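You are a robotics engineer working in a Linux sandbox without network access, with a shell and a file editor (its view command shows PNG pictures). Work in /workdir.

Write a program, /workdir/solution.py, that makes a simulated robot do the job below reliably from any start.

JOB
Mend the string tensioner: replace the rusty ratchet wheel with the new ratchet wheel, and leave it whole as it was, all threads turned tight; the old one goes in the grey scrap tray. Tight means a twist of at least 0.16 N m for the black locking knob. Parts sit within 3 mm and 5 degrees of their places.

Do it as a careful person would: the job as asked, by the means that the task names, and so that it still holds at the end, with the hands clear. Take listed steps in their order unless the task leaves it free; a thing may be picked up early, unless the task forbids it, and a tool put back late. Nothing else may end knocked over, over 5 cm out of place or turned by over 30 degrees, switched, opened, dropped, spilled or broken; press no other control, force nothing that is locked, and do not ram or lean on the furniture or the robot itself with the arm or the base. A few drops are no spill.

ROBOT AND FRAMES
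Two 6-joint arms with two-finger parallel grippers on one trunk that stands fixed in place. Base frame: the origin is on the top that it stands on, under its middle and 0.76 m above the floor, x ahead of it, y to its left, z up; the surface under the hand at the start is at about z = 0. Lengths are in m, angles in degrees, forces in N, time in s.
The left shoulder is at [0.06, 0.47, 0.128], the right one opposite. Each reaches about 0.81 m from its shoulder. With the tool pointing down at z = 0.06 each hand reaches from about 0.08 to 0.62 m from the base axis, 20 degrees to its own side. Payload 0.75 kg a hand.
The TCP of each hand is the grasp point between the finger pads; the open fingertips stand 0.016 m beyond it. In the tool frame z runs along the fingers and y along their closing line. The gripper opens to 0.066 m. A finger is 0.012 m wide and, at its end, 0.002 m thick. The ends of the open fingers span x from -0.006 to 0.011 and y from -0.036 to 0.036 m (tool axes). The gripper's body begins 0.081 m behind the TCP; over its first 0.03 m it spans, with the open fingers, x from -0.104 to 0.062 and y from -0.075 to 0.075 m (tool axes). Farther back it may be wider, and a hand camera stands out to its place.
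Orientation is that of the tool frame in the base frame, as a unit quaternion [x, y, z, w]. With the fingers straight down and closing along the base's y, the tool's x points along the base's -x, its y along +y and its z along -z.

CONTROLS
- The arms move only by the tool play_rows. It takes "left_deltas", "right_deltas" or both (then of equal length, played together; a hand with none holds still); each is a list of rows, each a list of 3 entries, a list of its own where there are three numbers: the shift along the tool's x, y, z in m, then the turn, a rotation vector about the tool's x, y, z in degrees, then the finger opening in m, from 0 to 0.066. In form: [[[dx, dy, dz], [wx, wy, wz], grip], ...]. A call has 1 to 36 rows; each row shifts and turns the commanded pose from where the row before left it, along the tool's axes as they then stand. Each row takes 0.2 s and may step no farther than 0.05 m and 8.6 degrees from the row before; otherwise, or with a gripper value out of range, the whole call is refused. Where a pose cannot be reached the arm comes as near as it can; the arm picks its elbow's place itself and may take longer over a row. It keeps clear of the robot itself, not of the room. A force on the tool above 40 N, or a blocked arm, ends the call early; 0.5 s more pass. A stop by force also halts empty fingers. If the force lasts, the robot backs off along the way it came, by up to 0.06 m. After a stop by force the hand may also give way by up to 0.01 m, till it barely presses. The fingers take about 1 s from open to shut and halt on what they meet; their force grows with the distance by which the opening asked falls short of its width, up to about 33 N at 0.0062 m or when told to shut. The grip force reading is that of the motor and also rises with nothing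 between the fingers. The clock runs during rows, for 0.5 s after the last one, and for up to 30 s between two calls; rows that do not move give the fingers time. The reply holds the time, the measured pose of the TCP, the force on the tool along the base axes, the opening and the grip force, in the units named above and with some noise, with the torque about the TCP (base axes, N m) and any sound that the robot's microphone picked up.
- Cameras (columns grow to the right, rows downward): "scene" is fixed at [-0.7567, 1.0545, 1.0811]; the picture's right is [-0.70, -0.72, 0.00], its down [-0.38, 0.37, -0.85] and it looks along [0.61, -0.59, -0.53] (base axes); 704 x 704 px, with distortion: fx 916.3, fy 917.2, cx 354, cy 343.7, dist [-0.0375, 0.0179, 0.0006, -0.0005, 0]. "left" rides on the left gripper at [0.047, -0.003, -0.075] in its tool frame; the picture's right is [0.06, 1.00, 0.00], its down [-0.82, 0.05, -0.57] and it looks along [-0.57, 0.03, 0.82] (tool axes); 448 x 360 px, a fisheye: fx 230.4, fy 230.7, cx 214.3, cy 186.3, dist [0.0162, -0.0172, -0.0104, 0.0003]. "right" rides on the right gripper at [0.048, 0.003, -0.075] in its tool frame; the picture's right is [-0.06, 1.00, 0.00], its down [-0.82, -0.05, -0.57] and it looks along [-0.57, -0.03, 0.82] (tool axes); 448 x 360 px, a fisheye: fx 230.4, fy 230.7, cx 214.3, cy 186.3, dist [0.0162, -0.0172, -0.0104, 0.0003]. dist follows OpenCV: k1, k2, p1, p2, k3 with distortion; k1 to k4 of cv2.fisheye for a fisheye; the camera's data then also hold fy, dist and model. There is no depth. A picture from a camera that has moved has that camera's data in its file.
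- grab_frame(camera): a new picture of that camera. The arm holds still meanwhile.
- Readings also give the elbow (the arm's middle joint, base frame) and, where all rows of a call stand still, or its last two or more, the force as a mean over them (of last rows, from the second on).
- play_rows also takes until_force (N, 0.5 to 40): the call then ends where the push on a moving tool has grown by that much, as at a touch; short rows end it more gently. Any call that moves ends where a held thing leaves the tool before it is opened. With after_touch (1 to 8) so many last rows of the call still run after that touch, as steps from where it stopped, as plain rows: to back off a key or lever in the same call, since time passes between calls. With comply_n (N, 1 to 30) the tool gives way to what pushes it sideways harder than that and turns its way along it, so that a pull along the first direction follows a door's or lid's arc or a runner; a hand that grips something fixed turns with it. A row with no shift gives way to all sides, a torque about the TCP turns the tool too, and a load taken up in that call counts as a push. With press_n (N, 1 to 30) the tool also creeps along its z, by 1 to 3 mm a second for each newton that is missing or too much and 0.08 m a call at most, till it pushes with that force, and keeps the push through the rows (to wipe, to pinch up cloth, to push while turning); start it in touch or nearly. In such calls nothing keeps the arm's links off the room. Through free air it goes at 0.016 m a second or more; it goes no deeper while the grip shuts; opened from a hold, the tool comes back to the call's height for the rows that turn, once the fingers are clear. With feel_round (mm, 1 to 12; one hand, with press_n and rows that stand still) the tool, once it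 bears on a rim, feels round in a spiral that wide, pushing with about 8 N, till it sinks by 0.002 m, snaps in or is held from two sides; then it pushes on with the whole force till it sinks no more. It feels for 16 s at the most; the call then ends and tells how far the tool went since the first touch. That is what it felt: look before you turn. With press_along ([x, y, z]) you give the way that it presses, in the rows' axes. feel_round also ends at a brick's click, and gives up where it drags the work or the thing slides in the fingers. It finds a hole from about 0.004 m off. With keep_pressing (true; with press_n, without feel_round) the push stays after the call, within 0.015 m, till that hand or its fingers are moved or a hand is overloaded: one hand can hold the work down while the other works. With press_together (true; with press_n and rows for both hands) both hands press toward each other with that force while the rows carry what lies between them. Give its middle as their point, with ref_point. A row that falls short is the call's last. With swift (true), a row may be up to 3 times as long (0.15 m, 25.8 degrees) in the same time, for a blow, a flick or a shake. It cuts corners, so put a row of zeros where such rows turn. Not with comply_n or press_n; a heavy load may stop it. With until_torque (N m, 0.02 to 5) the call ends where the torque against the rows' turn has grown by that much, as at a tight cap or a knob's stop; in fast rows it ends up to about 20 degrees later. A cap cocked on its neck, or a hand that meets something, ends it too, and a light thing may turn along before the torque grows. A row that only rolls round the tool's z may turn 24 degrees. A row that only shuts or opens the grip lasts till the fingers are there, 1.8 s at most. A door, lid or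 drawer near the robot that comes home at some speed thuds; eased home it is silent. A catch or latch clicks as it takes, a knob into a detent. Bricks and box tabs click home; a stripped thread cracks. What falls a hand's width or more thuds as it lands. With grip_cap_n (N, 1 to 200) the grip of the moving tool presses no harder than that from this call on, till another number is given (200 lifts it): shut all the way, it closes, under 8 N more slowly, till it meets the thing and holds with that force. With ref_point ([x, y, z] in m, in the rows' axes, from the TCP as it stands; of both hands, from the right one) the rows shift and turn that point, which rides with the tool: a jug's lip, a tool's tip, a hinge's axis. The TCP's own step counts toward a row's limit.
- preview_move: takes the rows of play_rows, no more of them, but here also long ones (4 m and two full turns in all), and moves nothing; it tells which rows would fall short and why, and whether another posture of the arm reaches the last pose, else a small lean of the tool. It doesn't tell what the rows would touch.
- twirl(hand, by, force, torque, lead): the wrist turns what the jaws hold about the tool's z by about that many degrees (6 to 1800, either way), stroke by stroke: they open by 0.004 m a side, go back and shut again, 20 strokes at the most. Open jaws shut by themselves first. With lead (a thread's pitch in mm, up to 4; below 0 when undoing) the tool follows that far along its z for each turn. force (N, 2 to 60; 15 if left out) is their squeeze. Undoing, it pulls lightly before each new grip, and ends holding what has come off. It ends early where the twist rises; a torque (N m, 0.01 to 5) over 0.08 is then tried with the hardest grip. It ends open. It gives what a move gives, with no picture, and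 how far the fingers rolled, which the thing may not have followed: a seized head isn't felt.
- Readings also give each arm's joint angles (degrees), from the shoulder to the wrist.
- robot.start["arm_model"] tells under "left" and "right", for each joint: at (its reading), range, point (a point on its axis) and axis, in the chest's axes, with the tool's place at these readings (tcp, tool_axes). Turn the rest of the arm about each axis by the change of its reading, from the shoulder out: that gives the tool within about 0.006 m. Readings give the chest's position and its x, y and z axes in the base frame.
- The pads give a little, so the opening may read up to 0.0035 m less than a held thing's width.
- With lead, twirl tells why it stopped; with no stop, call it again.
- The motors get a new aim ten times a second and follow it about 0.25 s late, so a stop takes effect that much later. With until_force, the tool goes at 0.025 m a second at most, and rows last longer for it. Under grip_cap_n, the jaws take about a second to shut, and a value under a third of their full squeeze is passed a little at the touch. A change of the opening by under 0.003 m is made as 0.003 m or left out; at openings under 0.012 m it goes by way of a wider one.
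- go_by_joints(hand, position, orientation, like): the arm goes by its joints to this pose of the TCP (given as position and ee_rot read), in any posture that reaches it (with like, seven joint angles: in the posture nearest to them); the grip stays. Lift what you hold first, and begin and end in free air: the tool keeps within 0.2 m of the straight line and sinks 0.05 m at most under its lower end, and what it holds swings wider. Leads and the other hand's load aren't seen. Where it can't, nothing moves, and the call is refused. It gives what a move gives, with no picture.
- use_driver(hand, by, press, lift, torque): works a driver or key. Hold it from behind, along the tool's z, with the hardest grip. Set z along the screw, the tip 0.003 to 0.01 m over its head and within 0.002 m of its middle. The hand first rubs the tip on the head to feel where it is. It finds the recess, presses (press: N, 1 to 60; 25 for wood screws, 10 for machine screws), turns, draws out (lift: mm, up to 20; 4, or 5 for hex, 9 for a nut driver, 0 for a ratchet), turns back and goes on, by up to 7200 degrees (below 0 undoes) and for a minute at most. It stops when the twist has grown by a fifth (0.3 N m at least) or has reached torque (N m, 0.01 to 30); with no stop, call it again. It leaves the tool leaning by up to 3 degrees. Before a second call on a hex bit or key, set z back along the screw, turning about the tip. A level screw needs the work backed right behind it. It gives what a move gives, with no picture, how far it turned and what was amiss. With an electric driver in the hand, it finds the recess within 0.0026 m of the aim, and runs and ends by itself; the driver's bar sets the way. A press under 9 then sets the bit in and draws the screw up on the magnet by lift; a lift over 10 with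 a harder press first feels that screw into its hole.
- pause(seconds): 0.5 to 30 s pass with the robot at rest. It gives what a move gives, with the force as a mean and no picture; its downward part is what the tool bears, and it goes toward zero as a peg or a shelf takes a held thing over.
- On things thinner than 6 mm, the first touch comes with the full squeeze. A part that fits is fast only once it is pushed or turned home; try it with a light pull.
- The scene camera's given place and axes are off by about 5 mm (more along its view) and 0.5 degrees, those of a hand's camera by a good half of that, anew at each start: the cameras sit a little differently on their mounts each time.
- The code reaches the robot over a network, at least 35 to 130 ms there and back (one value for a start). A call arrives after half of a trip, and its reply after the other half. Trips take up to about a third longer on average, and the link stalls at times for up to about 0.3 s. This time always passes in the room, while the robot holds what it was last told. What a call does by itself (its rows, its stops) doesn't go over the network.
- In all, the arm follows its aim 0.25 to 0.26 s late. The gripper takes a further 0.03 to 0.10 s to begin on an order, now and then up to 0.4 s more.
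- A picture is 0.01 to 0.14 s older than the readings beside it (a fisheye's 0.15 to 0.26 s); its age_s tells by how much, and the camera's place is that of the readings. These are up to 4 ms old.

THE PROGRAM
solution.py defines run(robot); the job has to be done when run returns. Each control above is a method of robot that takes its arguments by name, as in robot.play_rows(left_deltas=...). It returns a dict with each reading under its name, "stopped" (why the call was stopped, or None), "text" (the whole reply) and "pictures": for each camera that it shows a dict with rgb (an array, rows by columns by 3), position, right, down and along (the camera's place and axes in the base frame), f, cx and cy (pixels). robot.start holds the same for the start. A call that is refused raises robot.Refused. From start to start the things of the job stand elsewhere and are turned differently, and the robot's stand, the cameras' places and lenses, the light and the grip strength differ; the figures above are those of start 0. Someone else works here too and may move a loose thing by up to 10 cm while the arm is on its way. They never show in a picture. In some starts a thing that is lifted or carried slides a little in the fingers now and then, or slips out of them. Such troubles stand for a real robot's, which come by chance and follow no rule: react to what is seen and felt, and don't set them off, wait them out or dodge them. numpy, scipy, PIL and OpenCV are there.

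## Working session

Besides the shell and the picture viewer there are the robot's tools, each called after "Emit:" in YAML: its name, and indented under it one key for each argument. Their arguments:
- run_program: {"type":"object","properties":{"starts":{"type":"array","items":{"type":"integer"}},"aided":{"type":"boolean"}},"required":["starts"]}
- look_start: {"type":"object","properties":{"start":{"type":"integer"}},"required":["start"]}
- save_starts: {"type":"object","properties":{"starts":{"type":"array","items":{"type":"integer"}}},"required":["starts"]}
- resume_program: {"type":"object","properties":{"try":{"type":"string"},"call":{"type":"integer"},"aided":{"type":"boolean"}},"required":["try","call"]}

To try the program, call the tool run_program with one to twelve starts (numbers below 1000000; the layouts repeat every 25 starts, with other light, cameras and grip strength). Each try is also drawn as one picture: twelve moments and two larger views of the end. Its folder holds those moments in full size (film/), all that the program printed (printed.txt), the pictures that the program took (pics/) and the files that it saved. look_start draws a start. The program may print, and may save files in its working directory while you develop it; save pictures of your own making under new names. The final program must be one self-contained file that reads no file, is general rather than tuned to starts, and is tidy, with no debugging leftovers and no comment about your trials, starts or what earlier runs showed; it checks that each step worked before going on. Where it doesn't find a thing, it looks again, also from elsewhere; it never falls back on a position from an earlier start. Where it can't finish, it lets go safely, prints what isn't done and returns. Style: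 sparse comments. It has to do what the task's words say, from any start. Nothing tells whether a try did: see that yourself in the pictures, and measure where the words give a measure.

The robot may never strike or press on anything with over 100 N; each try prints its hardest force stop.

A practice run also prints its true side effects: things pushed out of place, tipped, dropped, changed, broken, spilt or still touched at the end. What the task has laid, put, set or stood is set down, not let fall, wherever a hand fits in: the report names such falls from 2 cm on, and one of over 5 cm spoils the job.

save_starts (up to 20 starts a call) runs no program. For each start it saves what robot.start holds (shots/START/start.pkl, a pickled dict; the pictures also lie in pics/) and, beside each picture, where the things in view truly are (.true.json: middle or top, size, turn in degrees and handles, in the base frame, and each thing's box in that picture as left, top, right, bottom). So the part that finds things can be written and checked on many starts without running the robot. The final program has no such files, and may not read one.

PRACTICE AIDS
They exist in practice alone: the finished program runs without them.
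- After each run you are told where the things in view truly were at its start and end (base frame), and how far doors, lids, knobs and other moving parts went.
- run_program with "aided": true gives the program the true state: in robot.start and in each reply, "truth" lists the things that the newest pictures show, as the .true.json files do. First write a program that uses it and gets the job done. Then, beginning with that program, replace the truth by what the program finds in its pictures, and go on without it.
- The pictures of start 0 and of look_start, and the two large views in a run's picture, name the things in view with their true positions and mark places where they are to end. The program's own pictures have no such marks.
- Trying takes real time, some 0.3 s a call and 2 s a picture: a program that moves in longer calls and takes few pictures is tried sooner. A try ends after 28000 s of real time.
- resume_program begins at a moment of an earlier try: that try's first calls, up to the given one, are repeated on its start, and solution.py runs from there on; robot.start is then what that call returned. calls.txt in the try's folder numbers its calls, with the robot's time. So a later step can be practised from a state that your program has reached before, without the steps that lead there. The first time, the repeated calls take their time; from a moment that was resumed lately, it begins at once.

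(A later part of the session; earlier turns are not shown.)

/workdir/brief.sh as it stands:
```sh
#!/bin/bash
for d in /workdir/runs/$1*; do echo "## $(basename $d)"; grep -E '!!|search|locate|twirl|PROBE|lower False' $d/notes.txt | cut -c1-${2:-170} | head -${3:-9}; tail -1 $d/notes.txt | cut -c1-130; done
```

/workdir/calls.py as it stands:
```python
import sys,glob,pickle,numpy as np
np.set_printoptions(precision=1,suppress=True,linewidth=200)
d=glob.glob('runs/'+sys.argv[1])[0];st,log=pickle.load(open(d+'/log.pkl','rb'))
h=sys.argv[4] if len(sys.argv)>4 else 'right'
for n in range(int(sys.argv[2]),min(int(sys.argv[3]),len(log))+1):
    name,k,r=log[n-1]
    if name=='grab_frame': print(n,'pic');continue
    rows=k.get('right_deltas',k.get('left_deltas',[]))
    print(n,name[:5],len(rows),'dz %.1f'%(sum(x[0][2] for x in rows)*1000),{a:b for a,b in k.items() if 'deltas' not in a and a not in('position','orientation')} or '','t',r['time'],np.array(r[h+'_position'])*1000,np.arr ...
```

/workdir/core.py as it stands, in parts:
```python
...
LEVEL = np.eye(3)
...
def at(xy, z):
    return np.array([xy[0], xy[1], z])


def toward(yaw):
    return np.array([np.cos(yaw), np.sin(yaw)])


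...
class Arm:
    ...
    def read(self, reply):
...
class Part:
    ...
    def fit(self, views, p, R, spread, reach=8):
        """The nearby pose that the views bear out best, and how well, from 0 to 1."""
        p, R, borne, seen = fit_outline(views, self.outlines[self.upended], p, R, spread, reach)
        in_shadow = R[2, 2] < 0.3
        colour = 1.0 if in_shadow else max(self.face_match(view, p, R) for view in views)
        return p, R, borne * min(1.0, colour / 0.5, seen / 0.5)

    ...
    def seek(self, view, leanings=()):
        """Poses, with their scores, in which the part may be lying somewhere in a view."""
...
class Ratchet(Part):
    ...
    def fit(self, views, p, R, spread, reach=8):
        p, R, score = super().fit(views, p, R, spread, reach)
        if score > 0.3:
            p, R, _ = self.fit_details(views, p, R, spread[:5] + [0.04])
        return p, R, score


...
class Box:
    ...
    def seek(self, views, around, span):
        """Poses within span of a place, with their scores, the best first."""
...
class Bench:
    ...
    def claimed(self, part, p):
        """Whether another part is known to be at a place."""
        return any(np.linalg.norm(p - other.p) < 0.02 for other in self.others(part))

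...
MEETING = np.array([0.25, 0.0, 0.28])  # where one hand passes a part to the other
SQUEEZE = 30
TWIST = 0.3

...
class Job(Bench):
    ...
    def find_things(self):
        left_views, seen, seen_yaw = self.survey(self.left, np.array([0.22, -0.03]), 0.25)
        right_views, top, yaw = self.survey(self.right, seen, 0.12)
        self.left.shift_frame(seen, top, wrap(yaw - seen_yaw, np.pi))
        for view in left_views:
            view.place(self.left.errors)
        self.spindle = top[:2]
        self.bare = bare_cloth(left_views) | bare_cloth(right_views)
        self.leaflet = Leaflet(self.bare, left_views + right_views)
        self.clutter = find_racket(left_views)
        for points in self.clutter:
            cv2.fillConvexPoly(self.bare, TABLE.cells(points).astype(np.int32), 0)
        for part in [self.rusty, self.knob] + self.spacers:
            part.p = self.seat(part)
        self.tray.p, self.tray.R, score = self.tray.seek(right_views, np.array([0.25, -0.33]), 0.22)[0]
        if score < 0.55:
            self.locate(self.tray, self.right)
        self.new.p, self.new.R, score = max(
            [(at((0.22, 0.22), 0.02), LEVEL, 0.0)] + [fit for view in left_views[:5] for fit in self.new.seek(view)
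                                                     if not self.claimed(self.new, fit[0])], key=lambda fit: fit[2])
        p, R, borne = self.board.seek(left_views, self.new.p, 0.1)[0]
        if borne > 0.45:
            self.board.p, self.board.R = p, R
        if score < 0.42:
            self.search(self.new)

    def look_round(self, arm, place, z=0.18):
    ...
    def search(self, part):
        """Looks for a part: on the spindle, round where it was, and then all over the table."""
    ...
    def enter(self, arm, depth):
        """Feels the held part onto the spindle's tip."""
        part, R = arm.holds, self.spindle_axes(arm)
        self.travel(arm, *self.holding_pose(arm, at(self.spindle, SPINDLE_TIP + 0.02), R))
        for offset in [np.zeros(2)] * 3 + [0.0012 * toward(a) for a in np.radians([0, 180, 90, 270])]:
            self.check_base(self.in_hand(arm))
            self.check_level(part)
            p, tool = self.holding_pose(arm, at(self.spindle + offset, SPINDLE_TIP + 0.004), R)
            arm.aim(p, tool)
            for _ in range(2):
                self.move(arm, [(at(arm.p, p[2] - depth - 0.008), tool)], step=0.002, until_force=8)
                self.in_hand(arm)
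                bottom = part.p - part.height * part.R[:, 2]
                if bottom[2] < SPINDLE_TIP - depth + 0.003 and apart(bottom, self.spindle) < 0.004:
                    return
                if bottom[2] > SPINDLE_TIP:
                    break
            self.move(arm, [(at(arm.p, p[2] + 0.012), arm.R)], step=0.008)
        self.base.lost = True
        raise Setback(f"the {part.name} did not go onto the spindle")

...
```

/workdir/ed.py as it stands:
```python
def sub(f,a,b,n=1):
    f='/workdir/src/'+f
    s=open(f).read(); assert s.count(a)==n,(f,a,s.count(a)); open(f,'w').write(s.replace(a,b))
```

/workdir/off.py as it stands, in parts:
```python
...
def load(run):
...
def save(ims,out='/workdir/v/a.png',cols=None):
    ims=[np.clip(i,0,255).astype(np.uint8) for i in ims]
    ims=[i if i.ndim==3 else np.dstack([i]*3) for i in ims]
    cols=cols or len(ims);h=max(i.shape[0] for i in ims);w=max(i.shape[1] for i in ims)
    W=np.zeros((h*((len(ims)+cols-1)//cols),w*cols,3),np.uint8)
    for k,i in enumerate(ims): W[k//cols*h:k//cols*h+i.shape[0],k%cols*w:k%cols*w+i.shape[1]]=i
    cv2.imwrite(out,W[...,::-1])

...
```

Emit:
run_program:
  starts: [109,101,1020,1021,1022,1023,1024,1037]
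  aided: true

```text
start 109: the program ran to its end; ended at 801 s after 468 calls; force stops 0; side effects: none; picture: runs/040_start109/film.png
truly, at the start (base frame, m): tensioner base middle [0.23, -0.052, 0.061], turned -63.0 degrees; new ratchet wheel middle [0.218, 0.247, 0.015], turned 39.0 degrees; brass drum half middle [0.23, -0.052, 0.052], turned -63.0 degrees; blue drum half middle [0.23, -0.052, 0.066], turned -63.0 degrees; white nylon collar middle [0.23, -0.052, 0.081], turned -63.0 degrees; red hand wheel middle [0.23, -0.052, 0.098], turned -63.0 degrees; black locking knob middle [0.23, -0.052, 0.12], turned -63.0 degrees; rusty ratchet wheel middle [0.23, -0.052, 0.038], turned -63.0 degrees; winder scrap top [0.315, -0.302, 0.004], turned -78.0 degrees; grey scrap tray middle [0.315, -0.302, 0.016], turned -78.0 degrees; string hook middle [0.403, 0.603, 0.006], turned 96.0 degrees; stringing awl middle [0.396, 0.667, 0.006], turned 70.0 degrees; tensioner leaflet middle [0.535, -0.148, 0.133], turned -84.0 degrees; purple racket string middle [0.64, 0.457, 0.001]; spare part board middle [0.256, 0.265, 0.01], turned -67.0 degrees; torn-off packet strip middle [0.615, 0.664, 0.0], its own corners [[0.664, 0.639, 0.0], [0.669, 0.658, 0.0], [0.565, 0.688, 0.0], [0.56, 0.67, 0.0]], 100% lying open
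truly, at the end (base frame, m): tensioner base middle [0.23, -0.052, 0.061], turned -63.0 degrees; new ratchet wheel middle [0.23, -0.052, 0.038], turned -16.0 degrees; brass drum half middle [0.23, -0.052, 0.052], turned -63.0 degrees; blue drum half middle [0.23, -0.052, 0.066], turned -64.0 degrees; white nylon collar middle [0.23, -0.052, 0.081], turned -74.0 degrees; red hand wheel middle [0.23, -0.052, 0.098], turned -74.0 degrees; black locking knob middle [0.23, -0.052, 0.12], turned 6.0 degrees; rusty ratchet wheel middle [0.315, -0.3, 0.012], turned -168.0 degrees; winder scrap top [0.315, -0.302, 0.004], turned -78.0 degrees; spare part board middle [0.256, 0.265, 0.01], turned -67.0 degrees; grey scrap tray middle [0.315, -0.302, 0.016], turned -78.0 degrees; string hook middle [0.403, 0.603, 0.006], turned 96.0 degrees; stringing awl middle [0.396, 0.667, 0.006], turned 70.0 degrees; tensioner leaflet middle [0.535, -0.148, 0.133], turned -84.0 degrees
done

start 101: the program ran to its end; ended at 761 s after 433 calls; force stops 0; side effects: none; picture: runs/040_start101/film.png
truly, at the start (base frame, m): tensioner base middle [0.191, -0.048, 0.061], turned -97.0 degrees; new ratchet wheel middle [0.123, 0.212, 0.015], turned 118.0 degrees; brass drum half middle [0.191, -0.048, 0.052], turned -97.0 degrees; blue drum half middle [0.191, -0.048, 0.066], turned -97.0 degrees; white nylon collar middle [0.191, -0.048, 0.081], turned -97.0 degrees; red hand wheel middle [0.191, -0.048, 0.098], turned -97.0 degrees; black locking knob middle [0.191, -0.048, 0.12], turned -97.0 degrees; rusty ratchet wheel middle [0.191, -0.048, 0.038], turned -97.0 degrees; winder scrap top [0.219, -0.351, 0.004], turned -58.0 degrees; grey scrap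 tray middle [0.219, -0.351, 0.016], turned -58.0 degrees; string hook middle [0.303, 0.603, 0.006], turned 96.0 degrees; stringing awl middle [0.296, 0.667, 0.006], turned 70.0 degrees; purple racket string middle [0.54, 0.457, 0.001]; tensioner leaflet middle [0.434, -0.052, 0.133], turned -94.0 degrees; spare part board middle [0.169, 0.207, 0.01], turned -67.0 degrees; torn-off packet strip middle [0.514, 0.664, 0.0], its own corners [[0.563, 0.64, 0.0], [0.569, 0.658, 0.0], [0.465, 0.688, 0.0], [0.46, 0.67, 0.0]], 100% lying open
truly, at the end (base frame, m): tensioner base middle [0.191, -0.048, 0.061], turned -97.0 degrees; new ratchet wheel middle [0.191, -0.048, 0.038], turned 37.0 degrees; brass drum half middle [0.192, -0.048, 0.052], turned -106.0 degrees; blue drum half middle [0.191, -0.048, 0.066], turned -97.0 degrees; white nylon collar middle [0.192, -0.048, 0.081], turned -98.0 degrees; red hand wheel middle [0.192, -0.048, 0.098], turned -97.0 degrees; black locking knob middle [0.191, -0.048, 0.12], turned -94.0 degrees; rusty ratchet wheel middle [0.221, -0.35, 0.012], turned -148.0 degrees; winder scrap top [0.219, -0.351, 0.004], turned -58.0 degrees; grey scrap tray middle [0.219, -0.351, 0.016], turned -58.0 degrees; spare part board middle [0.169, 0.207, 0.01], turned -67.0 degrees; string hook middle [0.303, 0.603, 0.006], turned 96.0 degrees; stringing awl middle [0.296, 0.667, 0.006], turned 70.0 degrees; purple racket string middle [0.54, 0.457, 0.001]; tensioner leaflet middle [0.434, -0.052, 0.133], turned -94.0 degrees
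Trying again: the left arm cannot reach [ 0.18 -0.05  0.14].
done

start 1020: the program ran to its end; ended at 706 s after 407 calls; force stops 0; side effects: none; picture: runs/040_start1020/film.png
truly, at the start (base frame, m): tensioner base middle [0.219, -0.024, 0.061], turned -42.0 degrees; new ratchet wheel middle [0.242, 0.274, 0.015], turned 38.0 degrees; brass drum half middle [0.219, -0.024, 0.052], turned -42.0 degrees; blue drum half middle [0.219, -0.024, 0.066], turned -42.0 degrees; white nylon collar middle [0.219, -0.024, 0.081], turned -42.0 degrees; red hand wheel middle [0.219, -0.024, 0.098], turned -42.0 degrees; black locking knob middle [0.219, -0.024, 0.12], turned -42.0 degrees; rusty ratchet wheel middle [0.219, -0.024, 0.038], turned -42.0 degrees; winder scrap top [0.32, -0.33, 0.004], turned -72.0 degrees; grey scrap tray middle [0.32, -0.33, 0.016], turned -72.0 degrees; string hook middle [0.403, 0.603, 0.006], turned 96.0 degrees; stringing awl middle [0.396, 0.667, 0.006], turned 70.0 degrees; tensioner leaflet middle [0.542, -0.142, 0.133], turned -80.0 degrees; purple racket string middle [0.64, 0.457, 0.001]; spare part board middle [0.264, 0.231, 0.01], turned -87.0 degrees; clipper lever middle [0.508, 0.772, 0.013], turned to -0.0 degrees (shut 0.0, open 16.0)
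truly, at the end (base frame, m): tensioner base middle [0.219, -0.024, 0.061], turned -42.0 degrees; new ratchet wheel middle [0.219, -0.024, 0.038], turned 18.0 degrees; brass drum half middle [0.219, -0.024, 0.052], turned -42.0 degrees; blue drum half middle [0.219, -0.024, 0.066], turned -42.0 degrees; white nylon collar middle [0.219, -0.024, 0.081], turned -45.0 degrees; red hand wheel middle [0.219, -0.024, 0.098], turned -45.0 degrees; black locking knob middle [0.219, -0.024, 0.12], turned 2.0 degrees; rusty ratchet wheel middle [0.319, -0.329, 0.012], turned -163.0 degrees; winder scrap top [0.32, -0.33, 0.004], turned -72.0 degrees; grey scrap tray middle [0.32, -0.33, 0.016], turned -72.0 degrees; spare part board middle [0.264, 0.231, 0.01], turned -87.0 degrees; string hook middle [0.403, 0.603, 0.006], turned 96.0 degrees; stringing awl middle [0.396, 0.667, 0.006], turned 70.0 degrees; tensioner leaflet middle [0.542, -0.142, 0.133], turned -80.0 degrees
truly, parts that move: clipper lever turns from 0 (shut) to 16 (open) degrees: -0 at the start, -0 to -0 on the way, -0 at the end
done

start 1021: the program ran to its end; ended at 752 s after 433 calls; force stops 0; side effects: none; picture: runs/040_start1021/film.png
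truly, at the start (base frame, m): tensioner base middle [0.197, -0.03, 0.061], turned -113.0 degrees; new ratchet wheel middle [0.208, 0.231, 0.015], turned -77.0 degrees; brass drum half middle [0.197, -0.03, 0.052], turned -113.0 degrees; blue drum half middle [0.197, -0.03, 0.066], turned -113.0 degrees; white nylon collar middle [0.197, -0.03, 0.081], turned -113.0 degrees; red hand wheel middle [0.197, -0.03, 0.098], turned -113.0 degrees; black locking knob middle [0.197, -0.03, 0.12], turned -113.0 degrees; rusty ratchet wheel middle [0.197, -0.03, 0.038], turned -113.0 degrees; winder scrap top [0.298, -0.289, 0.004], turned -68.0 degrees; grey scrap tray middle [0.298, -0.289, 0.016], turned -68.0 degrees; string hook middle [0.403, 0.603, 0.006], turned 96.0 degrees; stringing awl middle [0.396, 0.667, 0.006], turned 70.0 degrees; purple racket string middle [0.64, 0.457, 0.001]; spare part board middle [0.23, 0.272, 0.01], turned -93.0 degrees; tensioner leaflet middle [0.517, -0.007, 0.133], turned -87.0 degrees; torn-off packet strip middle [0.614, 0.664, 0.0], its own corners [[0.663, 0.64, 0.0], [0.669, 0.658, 0.0], [0.565, 0.688, 0.0], [0.56, 0.67, 0.0]], 100% lying open
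truly, at the end (base frame, m): tensioner base middle [0.196, -0.032, 0.061], turned -113.0 degrees; new ratchet wheel middle [0.197, -0.032, 0.038], turned -98.0 degrees; brass drum half middle [0.197, -0.031, 0.052], turned -113.0 degrees; blue drum half middle [0.197, -0.032, 0.066], turned -112.0 degrees; white nylon collar middle [0.197, -0.032, 0.081], turned -127.0 degrees; red hand wheel middle [0.196, -0.031, 0.098], turned -134.0 degrees; black locking knob middle [0.196, -0.032, 0.12], turned 162.0 degrees; rusty ratchet wheel middle [0.298, -0.289, 0.012], turned -158.0 degrees; winder scrap top [0.298, -0.289, 0.004], turned -68.0 degrees; spare part board middle [0.23, 0.273, 0.01], turned -93.0 degrees; grey scrap tray middle [0.298, -0.289, 0.016], turned -68.0 degrees; string hook middle [0.403, 0.603, 0.006], turned 96.0 degrees; stringing awl middle [0.396, 0.667, 0.006], turned 70.0 degrees
done

start 1022: the program ran to its end; ended at 794 s after 421 calls; force stops 0; side effects: none; picture: runs/040_start1022/film.png
truly, at the start (base frame, m): tensioner base middle [0.148, -0.068, 0.061], turned -79.0 degrees; new ratchet wheel middle [0.199, 0.281, 0.016], turned -96.0 degrees; brass drum half middle [0.148, -0.068, 0.052], turned -79.0 degrees; blue drum half middle [0.148, -0.068, 0.066], turned -79.0 degrees; white nylon collar middle [0.148, -0.068, 0.081], turned -79.0 degrees; red hand wheel middle [0.148, -0.068, 0.098], turned -79.0 degrees; black locking knob middle [0.148, -0.068, 0.12], turned -79.0 degrees; rusty ratchet wheel middle [0.148, -0.068, 0.038], turned -79.0 degrees; winder scrap top [0.215, -0.284, 0.004], turned -71.0 degrees; grey scrap tray middle [0.215, -0.284, 0.016], turned -71.0 degrees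; string hook middle [0.303, 0.603, 0.006], turned 96.0 degrees; stringing awl middle [0.296, 0.667, 0.006], turned 70.0 degrees; tensioner leaflet middle [0.422, -0.142, 0.133], turned -86.0 degrees; spare part board middle [0.157, 0.276, 0.01], turned -71.0 degrees; purple racket string middle [0.54, 0.457, 0.001]; torn-off packet strip middle [0.515, 0.664, 0.0], its own corners [[0.564, 0.639, 0.0], [0.569, 0.658, 0.0], [0.465, 0.688, 0.0], [0.46, 0.67, 0.0]], 100% lying open
truly, at the end (base frame, m): tensioner base middle [0.148, -0.069, 0.061], turned -79.0 degrees; new ratchet wheel middle [0.148, -0.069, 0.038], turned 21.0 degrees; brass drum half middle [0.149, -0.069, 0.052], turned -79.0 degrees; blue drum half middle [0.149, -0.069, 0.066], turned -74.0 degrees; white nylon collar middle [0.148, -0.069, 0.081], turned -79.0 degrees; red hand wheel middle [0.149, -0.068, 0.098], turned -79.0 degrees; black locking knob middle [0.148, -0.069, 0.12], turned -64.0 degrees; rusty ratchet wheel middle [0.215, -0.284, 0.012], turned -156.0 degrees; winder scrap top [0.215, -0.284, 0.004], turned -71.0 degrees; grey scrap tray middle [0.215, -0.284, 0.016], turned -71.0 degrees; spare part board middle [0.157, 0.276, 0.01], turned -71.0 degrees; string hook middle [0.303, 0.603, 0.006], turned 96.0 degrees; tensioner leaflet middle [0.422, -0.142, 0.133], turned -86.0 degrees; stringing awl middle [0.296, 0.667, 0.006], turned 70.0 degrees; purple racket string middle [0.54, 0.457, 0.001]
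done

start 1023: the program ran to its end; ended at 812 s after 465 calls; force stops 0; side effects: none; picture: runs/040_start1023/film.png
truly, at the start (base frame, m): tensioner base middle [0.244, -0.08, 0.061], turned -165.0 degrees; new ratchet wheel middle [0.292, 0.233, 0.015], turned 13.0 degrees; brass drum half middle [0.244, -0.08, 0.052], turned -165.0 degrees; blue drum half middle [0.244, -0.08, 0.066], turned -165.0 degrees; white nylon collar middle [0.244, -0.08, 0.081], turned -165.0 degrees; red hand wheel middle [0.244, -0.08, 0.098], turned -165.0 degrees; black locking knob middle [0.244, -0.08, 0.12], turned -165.0 degrees; rusty ratchet wheel middle [0.244, -0.08, 0.038], turned -165.0 degrees; winder scrap top [0.312, -0.276, 0.004], turned -75.0 degrees; grey scrap tray middle [0.312, -0.276, 0.016], turned -75.0 degrees; string hook middle [0.403, 0.603, 0.006], turned 96.0 degrees; stringing awl middle [0.396, 0.667, 0.006], turned 70.0 degrees; spare part board middle [0.256, 0.262, 0.01], turned -83.0 degrees; tensioner leaflet middle [0.542, -0.125, 0.133], turned -88.0 degrees
truly, at the end (base frame, m): tensioner base middle [0.244, -0.08, 0.061], turned -165.0 degrees; new ratchet wheel middle [0.244, -0.081, 0.038], turned -73.0 degrees; brass drum half middle [0.245, -0.08, 0.052], turned -165.0 degrees; blue drum half middle [0.245, -0.08, 0.066], turned -165.0 degrees; white nylon collar middle [0.244, -0.08, 0.081], turned -164.0 degrees; red hand wheel middle [0.245, -0.08, 0.098], turned -166.0 degrees; black locking knob middle [0.244, -0.08, 0.12], turned 135.0 degrees; rusty ratchet wheel middle [0.309, -0.271, 0.012], turned -164.0 degrees; winder scrap top [0.311, -0.27, 0.004], turned -75.0 degrees; spare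 part board middle [0.256, 0.262, 0.01], turned -83.0 degrees; grey scrap tray middle [0.311, -0.27, 0.016], turned -75.0 degrees; string hook middle [0.403, 0.603, 0.006], turned 96.0 degrees; stringing awl middle [0.396, 0.667, 0.006], turned 70.0 degrees; tensioner leaflet middle [0.542, -0.125, 0.133], turned -88.0 degrees
Trying again: the rusty ratchet wheel is not where it should be.
done

start 1024: the program ran to its end; ended at 737 s after 417 calls; force stops 0; side effects: none; picture: runs/040_start1024/film.png
truly, at the start (base frame, m): tensioner base middle [0.169, -0.111, 0.061], turned -83.0 degrees; new ratchet wheel middle [0.223, 0.224, 0.016], turned -82.0 degrees; brass drum half middle [0.169, -0.111, 0.052], turned -83.0 degrees; blue drum half middle [0.169, -0.111, 0.066], turned -83.0 degrees; white nylon collar middle [0.169, -0.111, 0.081], turned -83.0 degrees; red hand wheel middle [0.169, -0.111, 0.098], turned -83.0 degrees; black locking knob middle [0.169, -0.111, 0.12], turned -83.0 degrees; rusty ratchet wheel middle [0.169, -0.111, 0.038], turned -83.0 degrees; winder scrap top [0.289, -0.325, 0.004], turned -80.0 degrees; string hook middle [0.403, 0.603, 0.006], turned 96.0 degrees; grey scrap tray middle [0.289, -0.325, 0.016], turned -80.0 degrees; stringing awl middle [0.396, 0.667, 0.006], turned 70.0 degrees; purple racket string middle [0.64, 0.457, 0.001]; torn-off packet strip middle [0.615, 0.664, 0.0], its own corners [[0.664, 0.639, 0.0], [0.669, 0.658, 0.0], [0.565, 0.688, 0.0], [0.56, 0.67, 0.0]], 100% lying open; spare part board middle [0.223, 0.224, 0.01], turned -82.0 degrees; clipper lever middle [0.508, 0.772, 0.013], turned to -0.0 degrees (shut 0.0, open 16.0)
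truly, at the end (base frame, m): tensioner base middle [0.169, -0.111, 0.061], turned -83.0 degrees; new ratchet wheel middle [0.17, -0.111, 0.038], turned -58.0 degrees; brass drum half middle [0.169, -0.111, 0.052], turned -84.0 degrees; blue drum half middle [0.17, -0.111, 0.066], turned -92.0 degrees; white nylon collar middle [0.169, -0.111, 0.081], turned -86.0 degrees; red hand wheel middle [0.17, -0.111, 0.098], turned -83.0 degrees; black locking knob middle [0.169, -0.111, 0.12], turned -50.0 degrees; rusty ratchet wheel middle [0.287, -0.323, 0.012], turned -170.0 degrees; winder scrap top [0.289, -0.325, 0.004], turned -80.0 degrees; grey scrap tray middle [0.289, -0.325, 0.016], turned -80.0 degrees; spare part board middle [0.223, 0.224, 0.01], turned -82.0 degrees; tensioner leaflet middle [0.511, -0.107, 0.133], turned -88.0 degrees
truly, parts that move: clipper lever turns from 0 (shut) to 16 (open) degrees: -0 at the start, -0 to -0 on the way, -0 at the end
done

start 1037: the program ran to its end; ended at 853 s after 472 calls; force stops 0; side effects: none; picture: runs/040_start1037/film.png
truly, at the start (base frame, m): tensioner base middle [0.195, -0.133, 0.061], turned -123.0 degrees; new ratchet wheel middle [0.151, 0.239, 0.016], turned -133.0 degrees; brass drum half middle [0.195, -0.133, 0.052], turned -123.0 degrees; blue drum half middle [0.195, -0.133, 0.066], turned -123.0 degrees; white nylon collar middle [0.195, -0.133, 0.081], turned -123.0 degrees; red hand wheel middle [0.195, -0.133, 0.098], turned -123.0 degrees; black locking knob middle [0.195, -0.133, 0.12], turned -123.0 degrees; rusty ratchet wheel middle [0.195, -0.133, 0.038], turned -123.0 degrees; winder scrap top [0.24, -0.353, 0.004], turned -77.0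 degrees; string hook middle [0.303, 0.553, 0.006], turned 96.0 degrees; stringing awl middle [0.296, 0.617, 0.006], turned 70.0 degrees; grey scrap tray middle [0.24, -0.353, 0.016], turned -77.0 degrees; tensioner leaflet middle [0.434, -0.091, 0.133], turned -91.0 degrees; purple racket string middle [0.54, 0.407, 0.001]; torn-off packet strip middle [0.515, 0.614, 0.0], its own corners [[0.564, 0.589, 0.0], [0.569, 0.608, 0.0], [0.465, 0.638, 0.0], [0.46, 0.62, 0.0]], 100% lying open; clipper lever middle [0.408, 0.722, 0.013], turned to -0.0 degrees (shut 0.0, open 16.0)
truly, at the end (base frame, m): tensioner base middle [0.195, -0.136, 0.061], turned -124.0 degrees; new ratchet wheel middle [0.195, -0.135, 0.038], turned 8.0 degrees; brass drum half middle [0.195, -0.136, 0.052], turned -124.0 degrees; blue drum half middle [0.195, -0.135, 0.066], turned -124.0 degrees; white nylon collar middle [0.195, -0.135, 0.081], turned -124.0 degrees; red hand wheel middle [0.195, -0.136, 0.098], turned -124.0 degrees; black locking knob middle [0.195, -0.136, 0.12], turned 79.0 degrees; rusty ratchet wheel middle [0.238, -0.351, 0.012], turned -167.0 degrees; winder scrap top [0.24, -0.353, 0.004], turned -77.0 degrees; grey scrap tray middle [0.24, -0.353, 0.016], turned -77.0 degrees; spare part board middle [0.148, 0.209, 0.01], turned -70.0 degrees; string hook middle [0.303, 0.553, 0.006], turned 96.0 degrees; stringing awl middle [0.296, 0.617, 0.006], turned 70.0 degrees; tensioner leaflet middle [0.434, -0.091, 0.133], turned -91.0 degrees; purple racket string middle [0.54, 0.407, 0.001]; torn-off packet strip middle [0.515, 0.614, 0.0], its own corners [[0.564, 0.589, 0.0], [0.569, 0.608, 0.0], [0.465, 0.638, 0.0], [0.46, 0.62, 0.0]], 100% lying open
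truly, parts that move: clipper lever turns from 0 (shut) to 16 (open) degrees: -0 at the start, -0 to -0 on the way, -0 at the end
done
```

```bash
cd /workdir && ./brief.sh 040 150 7; sed -n '/===== 11/,$p' runs/040_start109/notes.txt | cut -c1-150 | head -50; grep -B8 -A6 '!! ' runs/040_start101/notes.txt | cut -c1-150
```

```text
## 040_start101
217   399 !! aim the left arm cannot reach [ 0.18 -0.05  0.14] q 0.58
428   752 PROBE 0.17:T:0.0 0.21:T:0.0 0.25:T:0.0 0.30:-:20.0
428   752 PROBE 0.17:T:0.0 0.21:T:0.0 0.25:T:0.0 0.30:-:20.0
## 040_start1020
402   696 PROBE 0.17:T:0.0 0.21:T:0.0 0.25:T:1.0 0.30:T:1.0
402   696 PROBE 0.17:T:0.0 0.21:T:0.0 0.25:T:1.0 0.30:T:1.0
## 040_start1021
428   742 PROBE 0.17:T:1.0 0.21:T:2.0 0.25:T:4.0 0.30:-:28.0
428   742 PROBE 0.17:T:1.0 0.21:T:2.0 0.25:T:4.0 0.30:-:28.0
## 040_start1022
416   784 PROBE 0.17:T:1.0 0.21:T:3.0 0.25:T:5.0 0.30:-:29.0
416   784 PROBE 0.17:T:1.0 0.21:T:3.0 0.25:T:5.0 0.30:-:29.0
## 040_start1023
190   342 !! refit the rusty ratchet wheel is not where it should be q 0.29
207   382 search rusty ratchet wheel [318.0 -277.2 19.7] T[309.0 -271.0 12.0] t0
460   803 PROBE 0.17:T:0.0 0.21:T:0.0 0.25:T:5.0 0.30:-:19.0
460   803 PROBE 0.17:T:0.0 0.21:T:0.0 0.25:T:5.0 0.30:-:19.0
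## 040_start1024
412   728 PROBE 0.17:T:1.0 0.21:T:2.0 0.25:T:4.0 0.30:-:29.0
412   728 PROBE 0.17:T:1.0 0.21:T:2.0 0.25:T:4.0 0.30:-:29.0
## 040_start1037
467   844 PROBE 0.17:T:2.0 0.21:T:4.0 0.25:T:6.0 0.30:-:30.0
467   844 PROBE 0.17:T:2.0 0.21:T:4.0 0.25:T:6.0 0.30:-:30.0
## 040_start109
463   792 PROBE 0.17:T:1.0 0.21:T:3.0 0.25:T:4.0 0.30:-:28.0
463   792 PROBE 0.17:T:1.0 0.21:T:3.0 0.25:T:4.0 0.30:-:28.0
317   561 persist ===== 11 red hand wheel T[230.0 -52.0 98.0] t0
320   566 refit black loc [109.9 -225.2 25.6] tilt [0.0 0.0] moved 0.5 q 0.69 T[103.0 -226.0 13.0] t0
322   570 lower True off [0.2 0.1 0.9] F [-0.  1.  4.]
323   570 refit black loc [109.6 -225.1 25.8] tilt [0.0 0.0] moved 0.3 q 0.61 T[103.0 -226.0 13.0] t0
323   570 reach_round right [1.2 0.6 0.6] pitch 0
329   578 in_hand black loc [238.5 -50.2 169.2] held [1.3 0.5 -0.5] tilt [-1.2 -0.0] w 32.4 F [-4. -9. -4.] q 0.79 T[231.0 -51.0 156.0] t0
330   581 aim off [-0.2 -0.1 0.3]
332   583 send in row 5 (he force on the tool changed [237.6 -50.2 148.7] F [0. 0. 7.]
334   585 in_hand black loc [237.8 -50.0 146.6] held [1.3 0.5 -0.7] tilt [-1.4 -0.1] w 32.4 F [0. 0. 8.] q 0.77 T[230.0 -51.0 133.0] t0
336   586 in_hand black loc [237.7 -50.6 162.9] held [1.4 0.5 -0.7] tilt [-1.5 -0.2] w 32.4 F [ 0.  1. -5.] q 0.78 T[230.0 -51.0 150.0] t1
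339   593 aim off [0.5 0.3 -0.6]
341   596 send in row 5 (he force on the tool changed [238.4 -49.0 148.9] F [-0.  1.  8.]
343   597 in_hand black loc [238.6 -48.9 146.8] held [1.3 0.5 -0.8] tilt [-1.8 -0.1] w 32.4 F [0. 0. 9.] q 0.74 T[231.0 -49.0 133.0] t0
345   599 in_hand black loc [238.8 -49.0 162.5] held [1.3 0.6 -0.6] tilt [-1.7 -0.1] w 32.4 F [ 0.  1. -5.] q 0.76 T[231.0 -50.0 149.0] t1
346   601 aim off [0.4 0.3 0.8]
348   603 send in row 5 (he force on the tool changed [238.6 -48.9 148.6] F [ 1. -0.  8.]
350   605 in_hand black loc [238.4 -48.8 146.7] held [1.3 0.5 -0.7] tilt [-1.7 -0.1] w 32.4 F [-1. -0.  8.] q 0.75 T[231.0 -49.0 133.0] t0
352   606 in_hand black loc [238.7 -48.5 161.9] held [1.2 0.5 -0.5] tilt [-1.6 -0.1] w 32.4 F [ 1.  0. -5.] q 0.75 T[231.0 -49.0 149.0] t1
354   611 aim off [0.5 -0.2 0.4]
356   614 send in row 4 (he force on the tool changed [240.4 -50.2 148.8] F [-0. -1.  8.]
358   615 in_hand black loc [240.6 -50.2 146.7] held [1.3 0.4 -0.7] tilt [-1.6 0.0] w 32.4 F [0. 0. 8.] q 0.77 T[232.0 -51.0 133.0] t0
360   616 in_hand black loc [240.8 -49.9 162.6] held [1.3 0.6 -0.7] tilt [-1.8 -0.1] w 32.4 F [ 1.  1. -5.] q 0.78 T[233.0 -50.0 149.0] t1
362   621 aim off [0.0 0.1 0.0]
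364   624 send in row 5 (he force on the tool changed [236.4 -50.4 148.9] F [ 0. -0.  8.]
366   625 in_hand black loc [236.5 -50.1 146.8] held [1.3 0.6 -0.8] tilt [-2.2 -0.1] w 32.4 F [0. 0. 8.] q 0.78 T[229.0 -51.0 133.0] t1
368   626 in_hand black loc [237.3 -49.0 162.3] held [1.2 0.6 -0.6] tilt [-2.1 -0.1] w 32.4 F [ 0.  0. -5.] q 0.78 T[229.0 -50.0 149.0] t1
370   631 aim off [-0.1 -0.3 -0.6]
372   634 send in row 5 (he force on the tool changed [237.6 -48.6 148.7] F [0. 1. 8.]
374   635 in_hand black loc [237.7 -48.5 146.6] held [1.2 0.5 -0.7] tilt [-2.1 -0.1] w 32.4 F [-0.  1.  9.] q 0.79 T[230.0 -49.0 133.0] t1
376   636 in_hand black loc [238.0 -48.3 161.9] held [1.2 0.6 -0.6] tilt [-2.1 -0.1] w 32.4 F [ 1.  0. -5.] q 0.79 T[230.0 -49.0 149.0] t1
378   642 aim off [0.2 0.3 0.2]
380   644 send in row 5 (he force on the tool changed [237.8 -51.1 147.0] F [0. 0. 3.]
382   645 in_hand black loc [237.7 -51.2 144.7] held [1.3 0.5 -0.8] tilt [-2.2 -0.1] w 32.4 F [0. 1. 4.] q 0.79 T[230.0 -52.0 131.0] t1
384   648 send in row 5 (he force on the tool changed [237.9 -51.8 142.8] F [ 0. -0.  8.]
386   649 in_hand black loc [238.5 -52.2 141.3] held [1.5 0.6 -1.0] tilt [-0.8 -0.1] w 32.4 F [-1. -1.  7.] q 0.79 T[230.0 -52.0 128.0] t0
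387   653 roll [238.2 -53.1 141.9] F [-2. -3.  7.] Tz 0.03 q6 163
391   662 aim off [0.6 -0.1 0.3]
393   669 roll [238.6 -51.2 141.9] F [-3. -5.  0.] Tz 0.06 q6 163
397   680 roll [238.5 -51.7 140.1] F [-3. -5.  1.] Tz 0.04 q6 163
401   690 roll [238.5 -51.4 137.8] F [-1. -2. -0.] Tz 0.05 q6 163
405   702 roll [238.2 -52.1 136.5] F [-2. -5.  0.] Tz 0.09 q6 163
409   712 roll [238.6 -52.1 135.3] F [1. 5. 4.] Tz 0.07 q6 163
414   724 send in row 15 the torque grew by the amoun [237.7 -51.3 134.3] F [-1. -0.  7.]
414   724 roll [237.7 -51.3 134.3] F [-1. -0.  7.] Tz -0.03 q6 129
418   730 aim off [-0.1 -0.7 0.6]
422   737 send in row 7 (he torque grew by the amount [238.6 -51.9 135.7] F [-1. -1.  7.]
422   737 roll [238.6 -51.9 135.7] F [-1. -1.  7.] Tz 0.0 q6 11
425   740 refit black loc [238.4 -51.5 132.6] tilt [0.0 0.0] moved 0.5 q 0.68 T[230.0 -52.0 120.0] t0
425   740 persist ===== 12 black locking knob T[230.0 -52.0 120.0] t0
431   750 confirm rusty rat [323.0 -300.5 18.8] True q 0.60 T[315.0 -300.0 12.0] t0
199   369 refit new ratch [108.6 215.3 24.3] tilt [0.0 0.0] moved 0.3 q 0.53 T[123.0 212.0 15.0] t0
199   369 reach_round left [0.8 1.9 1.5] pitch 3
205   380 in_hand new ratch [179.6 -43.2 169.1] held [-1.0 0.9 2.0] tilt [5.5 -0.2] w 50.2 F [-3. 17. -9.] q 0.57 T[188.0 -47.0 162.0] t2
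209   390 aim off [-0.3 0.5 0.3]
211   393 in_hand new ratch [182.0 -41.3 131.9] held [-0.5 0.8 2.2] tilt [10.2 -0.3] w 49.9 F [  3. -15.   3.] q 0.55 T[191.0 -46.0 125.0] t4
213   396 send in row 2 (e force on the tool changed  [181.5 -45.2 134.0] F [ 1. -0.  2.]
215   397 in_hand new ratch [182.0 -41.7 127.7] held [-0.5 0.8 2.2] tilt [10.3 -0.6] w 49.9 F [ 1. -2.  2.] q 0.54 T[191.0 -46.0 121.0] t4
217   399 in_hand new ratch [181.7 -41.0 151.3] held [-0.4 0.7 1.9] tilt [10.3 -0.8] w 49.9 F [-4. 20. -7.] q 0.58 T[191.0 -46.0 144.0] t3
217   399 !! aim the left arm cannot reach [ 0.18 -0.05  0.14] q 0.58
221   405 in_hand new ratch [157.1 94.7 51.7] held [-0.1 0.7 1.3] tilt [9.8 -0.7] w 49.9 F [ 1. -2.  1.] q 0.60 T[169.0 91.0 44.0] t3
224   410 send in row 8 (e force on the tool changed  [156.6 89.2 19.4] F [-1.  1.  7.]
225   411 lower True off [-0.7 0.8 1.2] F [-0.  0.  8.]
228   414 refit new ratch [156.4 94.1 16.9] tilt [0.0 0.0] moved 2.3 q 0.53 T[168.0 90.0 8.0] t0
228   414 recover ok
231   417 refit new ratch [156.6 94.6 18.0] tilt [0.0 0.0] moved 1.2 q 0.51 T[168.0 90.0 8.0] t0
```

```bash
cd /workdir && sed -n '/===== 5/,/===== 6/p' runs/040_start1023/notes.txt | cut -c1-150; python3 calls.py 040_start1023 180 192; cat > an70.py <<'EOF'
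import glob,re,numpy as np
rows=[]
for d in sorted(glob.glob('runs/02[4-8]_*')+glob.glob('runs/03[478]_*')+glob.glob('runs/040_*')):
    try: L=open(d+'/notes.txt').read().splitlines()
    except: continue
    i=[k for k,l in enumerate(L) if '===== 11' in l]; j=[k for k,l in enumerate(L) if '===== 12' in l]
    if not i or not j: continue
    seg=L[i[0]:j[0]]
    r=[k for k,l in enumerate(seg) if ' roll ' in l][0]
    n=sum(' aim ' in l for l in seg[:r])
    v=lambda l:np.array([float(x) for x in re.search(r'\[(.*?)\]',l)[1].split()])[:2]
    final=v([l for l in seg if 'refit black' in l][-1])
    sv=v([l for l in L if 'survey right' in l][0].split('right')[1].replace('(','').split(')')[-1])
    first=v([l for l in L if 'refit black' in l][1])
    ih=[l for l in seg[:r] if 'in_hand' in l]
    red=v([l for l in L[:i[0]] if 'refit red' in l][-1])
    rows.append((n,)+tuple(np.linalg.norm(x-final) for x in (sv,first,v(ih[1]),red,v(ih[-1]))))
    if n>2: print(d,n,*[np.round(x-final,1) for x in (sv,first,v(ih[1]),red,v(ih[-1]))])
rows=np.array(rows);print(len(rows),np.bincount(rows[:,0].astype(int)));print('survey first try1 red entered');print(np.median(rows[:,1:],0),np.percentile(rows[:,1:],90,0))
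EOF
python3 an70.py
```

```text
171   315 persist ===== 5 brass drum half T[105.0 -125.0 7.0] t0
174   318 refit rusty rat [256.1 -84.5 44.7] tilt [0.0 0.0] moved 0.4 q 0.53 T[244.0 -80.0 38.0] t0
177   323 refit rusty rat [256.1 -84.7 45.3] tilt [0.0 0.0] moved 0.3 q 0.62 T[244.0 -80.0 38.0] t0
177   323 reach_round right [-0.1 -0.7 -0.4] pitch -0
183   333 in_hand rusty rat [320.0 -281.8 76.7] held [-0.5 -0.1 -2.4] tilt [-0.0 0.1] w 51.5 F [-6. -4. -3.] q 0.72 T[311.0 -276.0 68.0] t0
186   338 send in row 12 the force on the tool change [322.5 -281.6 20.7] F [0. 1. 6.]
187   340 lower True off [0.2 -1.1 1.6] F [-0.  0.  7.]
190   342 !! refit the rusty ratchet wheel is not where it should be q 0.29
207   382 confirm rusty rat [318.4 -278.4 14.5] True q 0.67 T[309.0 -271.0 12.0] t0
207   382 search rusty ratchet wheel [318.0 -277.2 19.7] T[309.0 -271.0 12.0] t0
207   382 recover ok
207   382 persist ===== 6 rusty ratchet wheel T[309.0 -271.0 12.0] t0
180 play_ 12 dz -137.4  t 328.5 [247.4 -86.7 163.2] [-0.5 -0.8 -6.8] w 51.5 
181 play_ 15 dz 96.6  t 332.1 [ 312.2 -278.1   77.9] [-7.  -4.6 -3.5] w 51.5 
182 go_by 0 dz 0.0 {'hand': 'right', 'like': [35.8, 1.0, 0.0, 119.0, 2.7, 62.3, 23.3]} t 332.8 [ 312.4 -278.5   78. ] [-6.3 -3.7 -3.4] w 51.5 
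183 pic
184 play_ 4 dz 13.6  t 334.5 [ 312.2 -278.7   68.8] [ 0.1 -0.2  2.7] w 51.5 
185 play_ 12 dz 50.3 {'until_force': 8} t 337.5 [ 312.8 -279.2   20.8] [-0.1 -0.2  2.7] w 51.5 stopped in row 12 (right hand): the force on the tool change
186 go_by 0 dz 0.0 {'hand': 'right', 'like': [35.7, 7.4, 0.0, 123.8, 2.7, 50.9, 23.1]} t 338.2 [ 312.9 -279.3   20.9] [0.1 0.6 6.5] w 51.5 
187 play_ 4 dz 0.0  t 339.6 [ 312.9 -279.3   20.9] [ 0.4 -0.4  7.6] w 51.5 
188 play_ 3 dz 0.0  t 340.9 [ 313.1 -279.9   21. ] [ 0.3 -1.8  6.9] w 65.8 
189 play_ 5 dz -49.3  t 342.5 [ 311.7 -279.6   56.8] [-1.5  0.2 -5.7] w 66.0 
190 pic
191 play_ 3 dz 0.0  t 343.7 [ 312.  -279.4   57.3] [-1.1  1.2 -5.7] w 66.0 
192 play_ 4 dz -19.3  t 345.1 [ 311.4 -279.3   75.6] [-1.6 -0.5 -6.9] w 66.0 
runs/024_start43 4 [1.5 0.8] [2.  0.8] [-0.3  1.7] [0.3 0.8] [ 0.6 -0.9]
runs/024_start74 4 [1.2 0.8] [1.7 1.5] [-0.2 -0.3] [0.7 0.6] [ 0.3 -0.7]
runs/026_start77 5 [-0.1  0.3] [-0.4  0.7] [-0.8  2.6] [-0.4  1.6] [ 0.3 -0.2]
runs/026_start79 3 [ 0.1 -0.8] [-0.3 -1.9] [ 2.2 -0.1] [ 0.9 -1. ] [ 0.9 -0.3]
runs/026_start81 3 [0.7 1.2] [0.7 2.5] [2.1 1.4] [0.8 0.3] [ 0.6 -0.4]
runs/026_start83 4 [ 0.  -0.1] [1.  0.4] [-3.5 -2.8] [-0.1 -0.7] [ 0.2 -1.1]
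runs/027_start87 5 [0.9 1.5] [0.9 3.3] [ 2.  -0.7] [1.4 0.5] [0.2 0.1]
runs/027_start97 3 [0.2 0.3] [-0.3  2.2] [ 2.8 -1.4] [0.7 0.6] [ 0.9 -0.1]
runs/028_start65 4 [-0.3 -0.9] [-0.2 -1. ] [-0.9 -0.7] [ 0.  -1.8] [-0.3  0.1]
runs/028_start72 3 [0.8 1.1] [1.3 1.4] [-0.9  0.3] [-0.2  0.8] [-0.2 -0.2]
runs/034_start1001 3 [0. 0.] [-0.2  1.6] [ 1.5 -1.3] [ 0.7 -0.1] [ 0.1 -0.5]
runs/038_start1007 6 [0.6 0.7] [1.5 2.2] [ 1.3 -2. ] [0.8 0. ] [0.3 0.1]
runs/040_start109 7 [-0.5 -0.3] [-0.4  0.3] [-0.6  1.5] [-0.2  0.8] [ 0.1 -0.7]
74 [ 0 46 15  5  4  2  1  1]
survey first try1 red entered
[0.70710678 1.83983243 0.86409011 1.03679683 0.57439031] [1.88256762 3.04847953 2.36754266 1.63820504 1.13353299]
```

```bash
cd /workdir && cat > an71.py <<'EOF'
from off import *
st,log=pickle.load(open('runs/040_start1023/log.pkl','rb'))
for i in range(182,193):
    r=log[i][2]
    for x in r.get('truth',[]) or []:
        if x['name'] in('grey scrap tray','rusty ratchet wheel'): print(i+1,x['name'],x['centre'],x['yaw'])
save([cv2.resize(log[i-1][2]['pictures']['right']['rgb'],None,fx=1.6,fy=1.6) for i in (183,190)])
EOF
python3 an71.py
for d in runs/02[2-8]_* runs/040_*; do python3 - $d <<'EOF'
import sys,pickle,glob,numpy as np
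d=sys.argv[1]
try:
    S=pickle.load(open(sorted(glob.glob(d+'/state_*.pkl'))[0],'rb'));T=pickle.load(open(d+'/truth.pkl','rb'))
    t0={x['name']:x for x in S['start']['truth']}['grey scrap tray']
    m=(np.array(T['grey scrap tray']['centre'])-t0['centre'])*1000
    if np.abs(m).max()>1.5: print(d,m.round(),t0['yaw'],t0['centre'])
except Exception as e: pass
EOF
done
```

```text
183 rusty ratchet wheel [0.311, -0.276, 0.068] -165.0
183 grey scrap tray [0.312, -0.276, 0.016] -75.0
184 rusty ratchet wheel [0.311, -0.276, 0.059] -165.0
184 grey scrap tray [0.312, -0.276, 0.016] -75.0
185 rusty ratchet wheel [0.311, -0.276, 0.012] -164.0
185 grey scrap tray [0.312, -0.276, 0.016] -75.0
186 rusty ratchet wheel [0.311, -0.276, 0.012] -164.0
186 grey scrap tray [0.312, -0.276, 0.016] -75.0
187 rusty ratchet wheel [0.311, -0.276, 0.011] -164.0
187 grey scrap tray [0.312, -0.276, 0.016] -75.0
188 rusty ratchet wheel [0.309, -0.271, 0.011] -164.0
188 grey scrap tray [0.311, -0.27, 0.016] -75.0
189 rusty ratchet wheel [0.309, -0.271, 0.012] -164.0
189 grey scrap tray [0.311, -0.27, 0.016] -75.0
190 rusty ratchet wheel [0.309, -0.271, 0.012] -164.0
190 grey scrap tray [0.311, -0.27, 0.016] -75.0
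191 rusty ratchet wheel [0.309, -0.271, 0.012] -164.0
191 grey scrap tray [0.311, -0.27, 0.016] -75.0
192 rusty ratchet wheel [0.309, -0.271, 0.012] -164.0
192 grey scrap tray [0.311, -0.27, 0.016] -75.0
193 rusty ratchet wheel [0.309, -0.271, 0.012] -164.0
193 grey scrap tray [0.311, -0.27, 0.016] -75.0
runs/027_start76 [-4.  0.  0.] -58.0 [0.219, -0.352, 0.016]
runs/040_start1023 [-1.  6.  0.] -75.0 [0.312, -0.276, 0.016]
```

View /workdir/v/a.png

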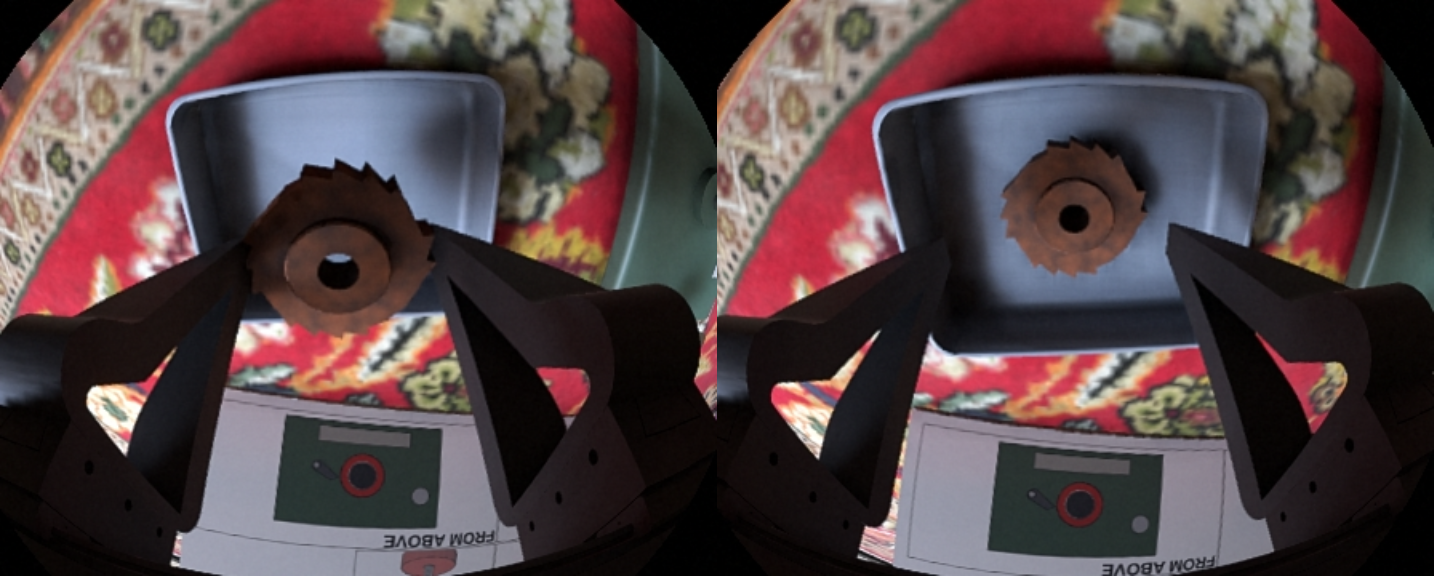

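```bash
cd /workdir && python3 - <<'EOF'
from ed import sub
sub('g_job.py','''        for offset in [np.zeros(2)] * 3 + [0.0012 * toward(a) for a in np.radians([0, 180, 90, 270])]:
''','''        for offset in PROBES:
''')
sub('g_job.py','''SQUEEZE = 30
''','''PROBES = [np.zeros(2)] * 2 + [size * toward(np.radians(first + a))
                              for size, first in ((0.0012, 0), (0.002, 45)) for a in (0, 180, 90, 270)]
SQUEEZE = 30
''')
sub('g_job.py','''        self.new.p, self.new.R, score = max(
            [(at((0.22, 0.22), 0.02), LEVEL, 0.0)] + [fit for view in left_views[:5] for fit in self.new.seek(view)
                                                     if not self.claimed(self.new, fit[0])], key=lambda fit: fit[2])
        p, R, borne = self.board.seek(left_views, self.new.p, 0.1)[0]
        if borne > 0.45:
            self.board.p, self.board.R = p, R
        if score < 0.42:
            self.search(self.new)
''','''        guesses = [fit for view in left_views[:5] for fit in self.new.seek(view) if not self.claimed(self.new, fit[0])]
        self.new.p, self.new.R, score = max(guesses, key=lambda fit: fit[2], default=(self.left.p, LEVEL, 0.0))
        if score < 0.42:
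            self.search(self.new)
        p, R, borne = self.board.seek(left_views, self.new.p, 0.1)[0]
        if borne > 0.45:
            self.board.p, self.board.R = p, R
''')
EOF
./mk.sh tj; awk 'length>120{print FILENAME": "FNR": "length}' core.py; cp -r src src_041; cp core.py solution.py; python3 - <<'EOF'
import ast,re
s=open('/workdir/solution.py').read();t=ast.parse(s)
names=[n.name for n in ast.walk(t) if isinstance(n,(ast.FunctionDef,ast.ClassDef))]+[x.id for n in t.body if isinstance(n,ast.Assign) for y in n.targets for x in ast.walk(y) if isinstance(x,ast.Name)]
print('unused:',[n for n in set(names) if len(re.findall(r'\b'+n+r'\b',s))<2])
attrs=set(re.findall(r'self\.(\w+)',s));print([a for a in attrs if len(re.findall(r'\.'+a+r'\b',s))<2 and 'def '+a not in s])
import sys;sys.path.insert(0,'/workdir');import solution;print(solution.PROBES[2:4],len(solution.PROBES))
EOF
```

```text
unused: ['__add__']
['limits']
[array([0.0012, 0.    ]), array([-1.20000000e-03,  1.46957616e-19])] 10
```

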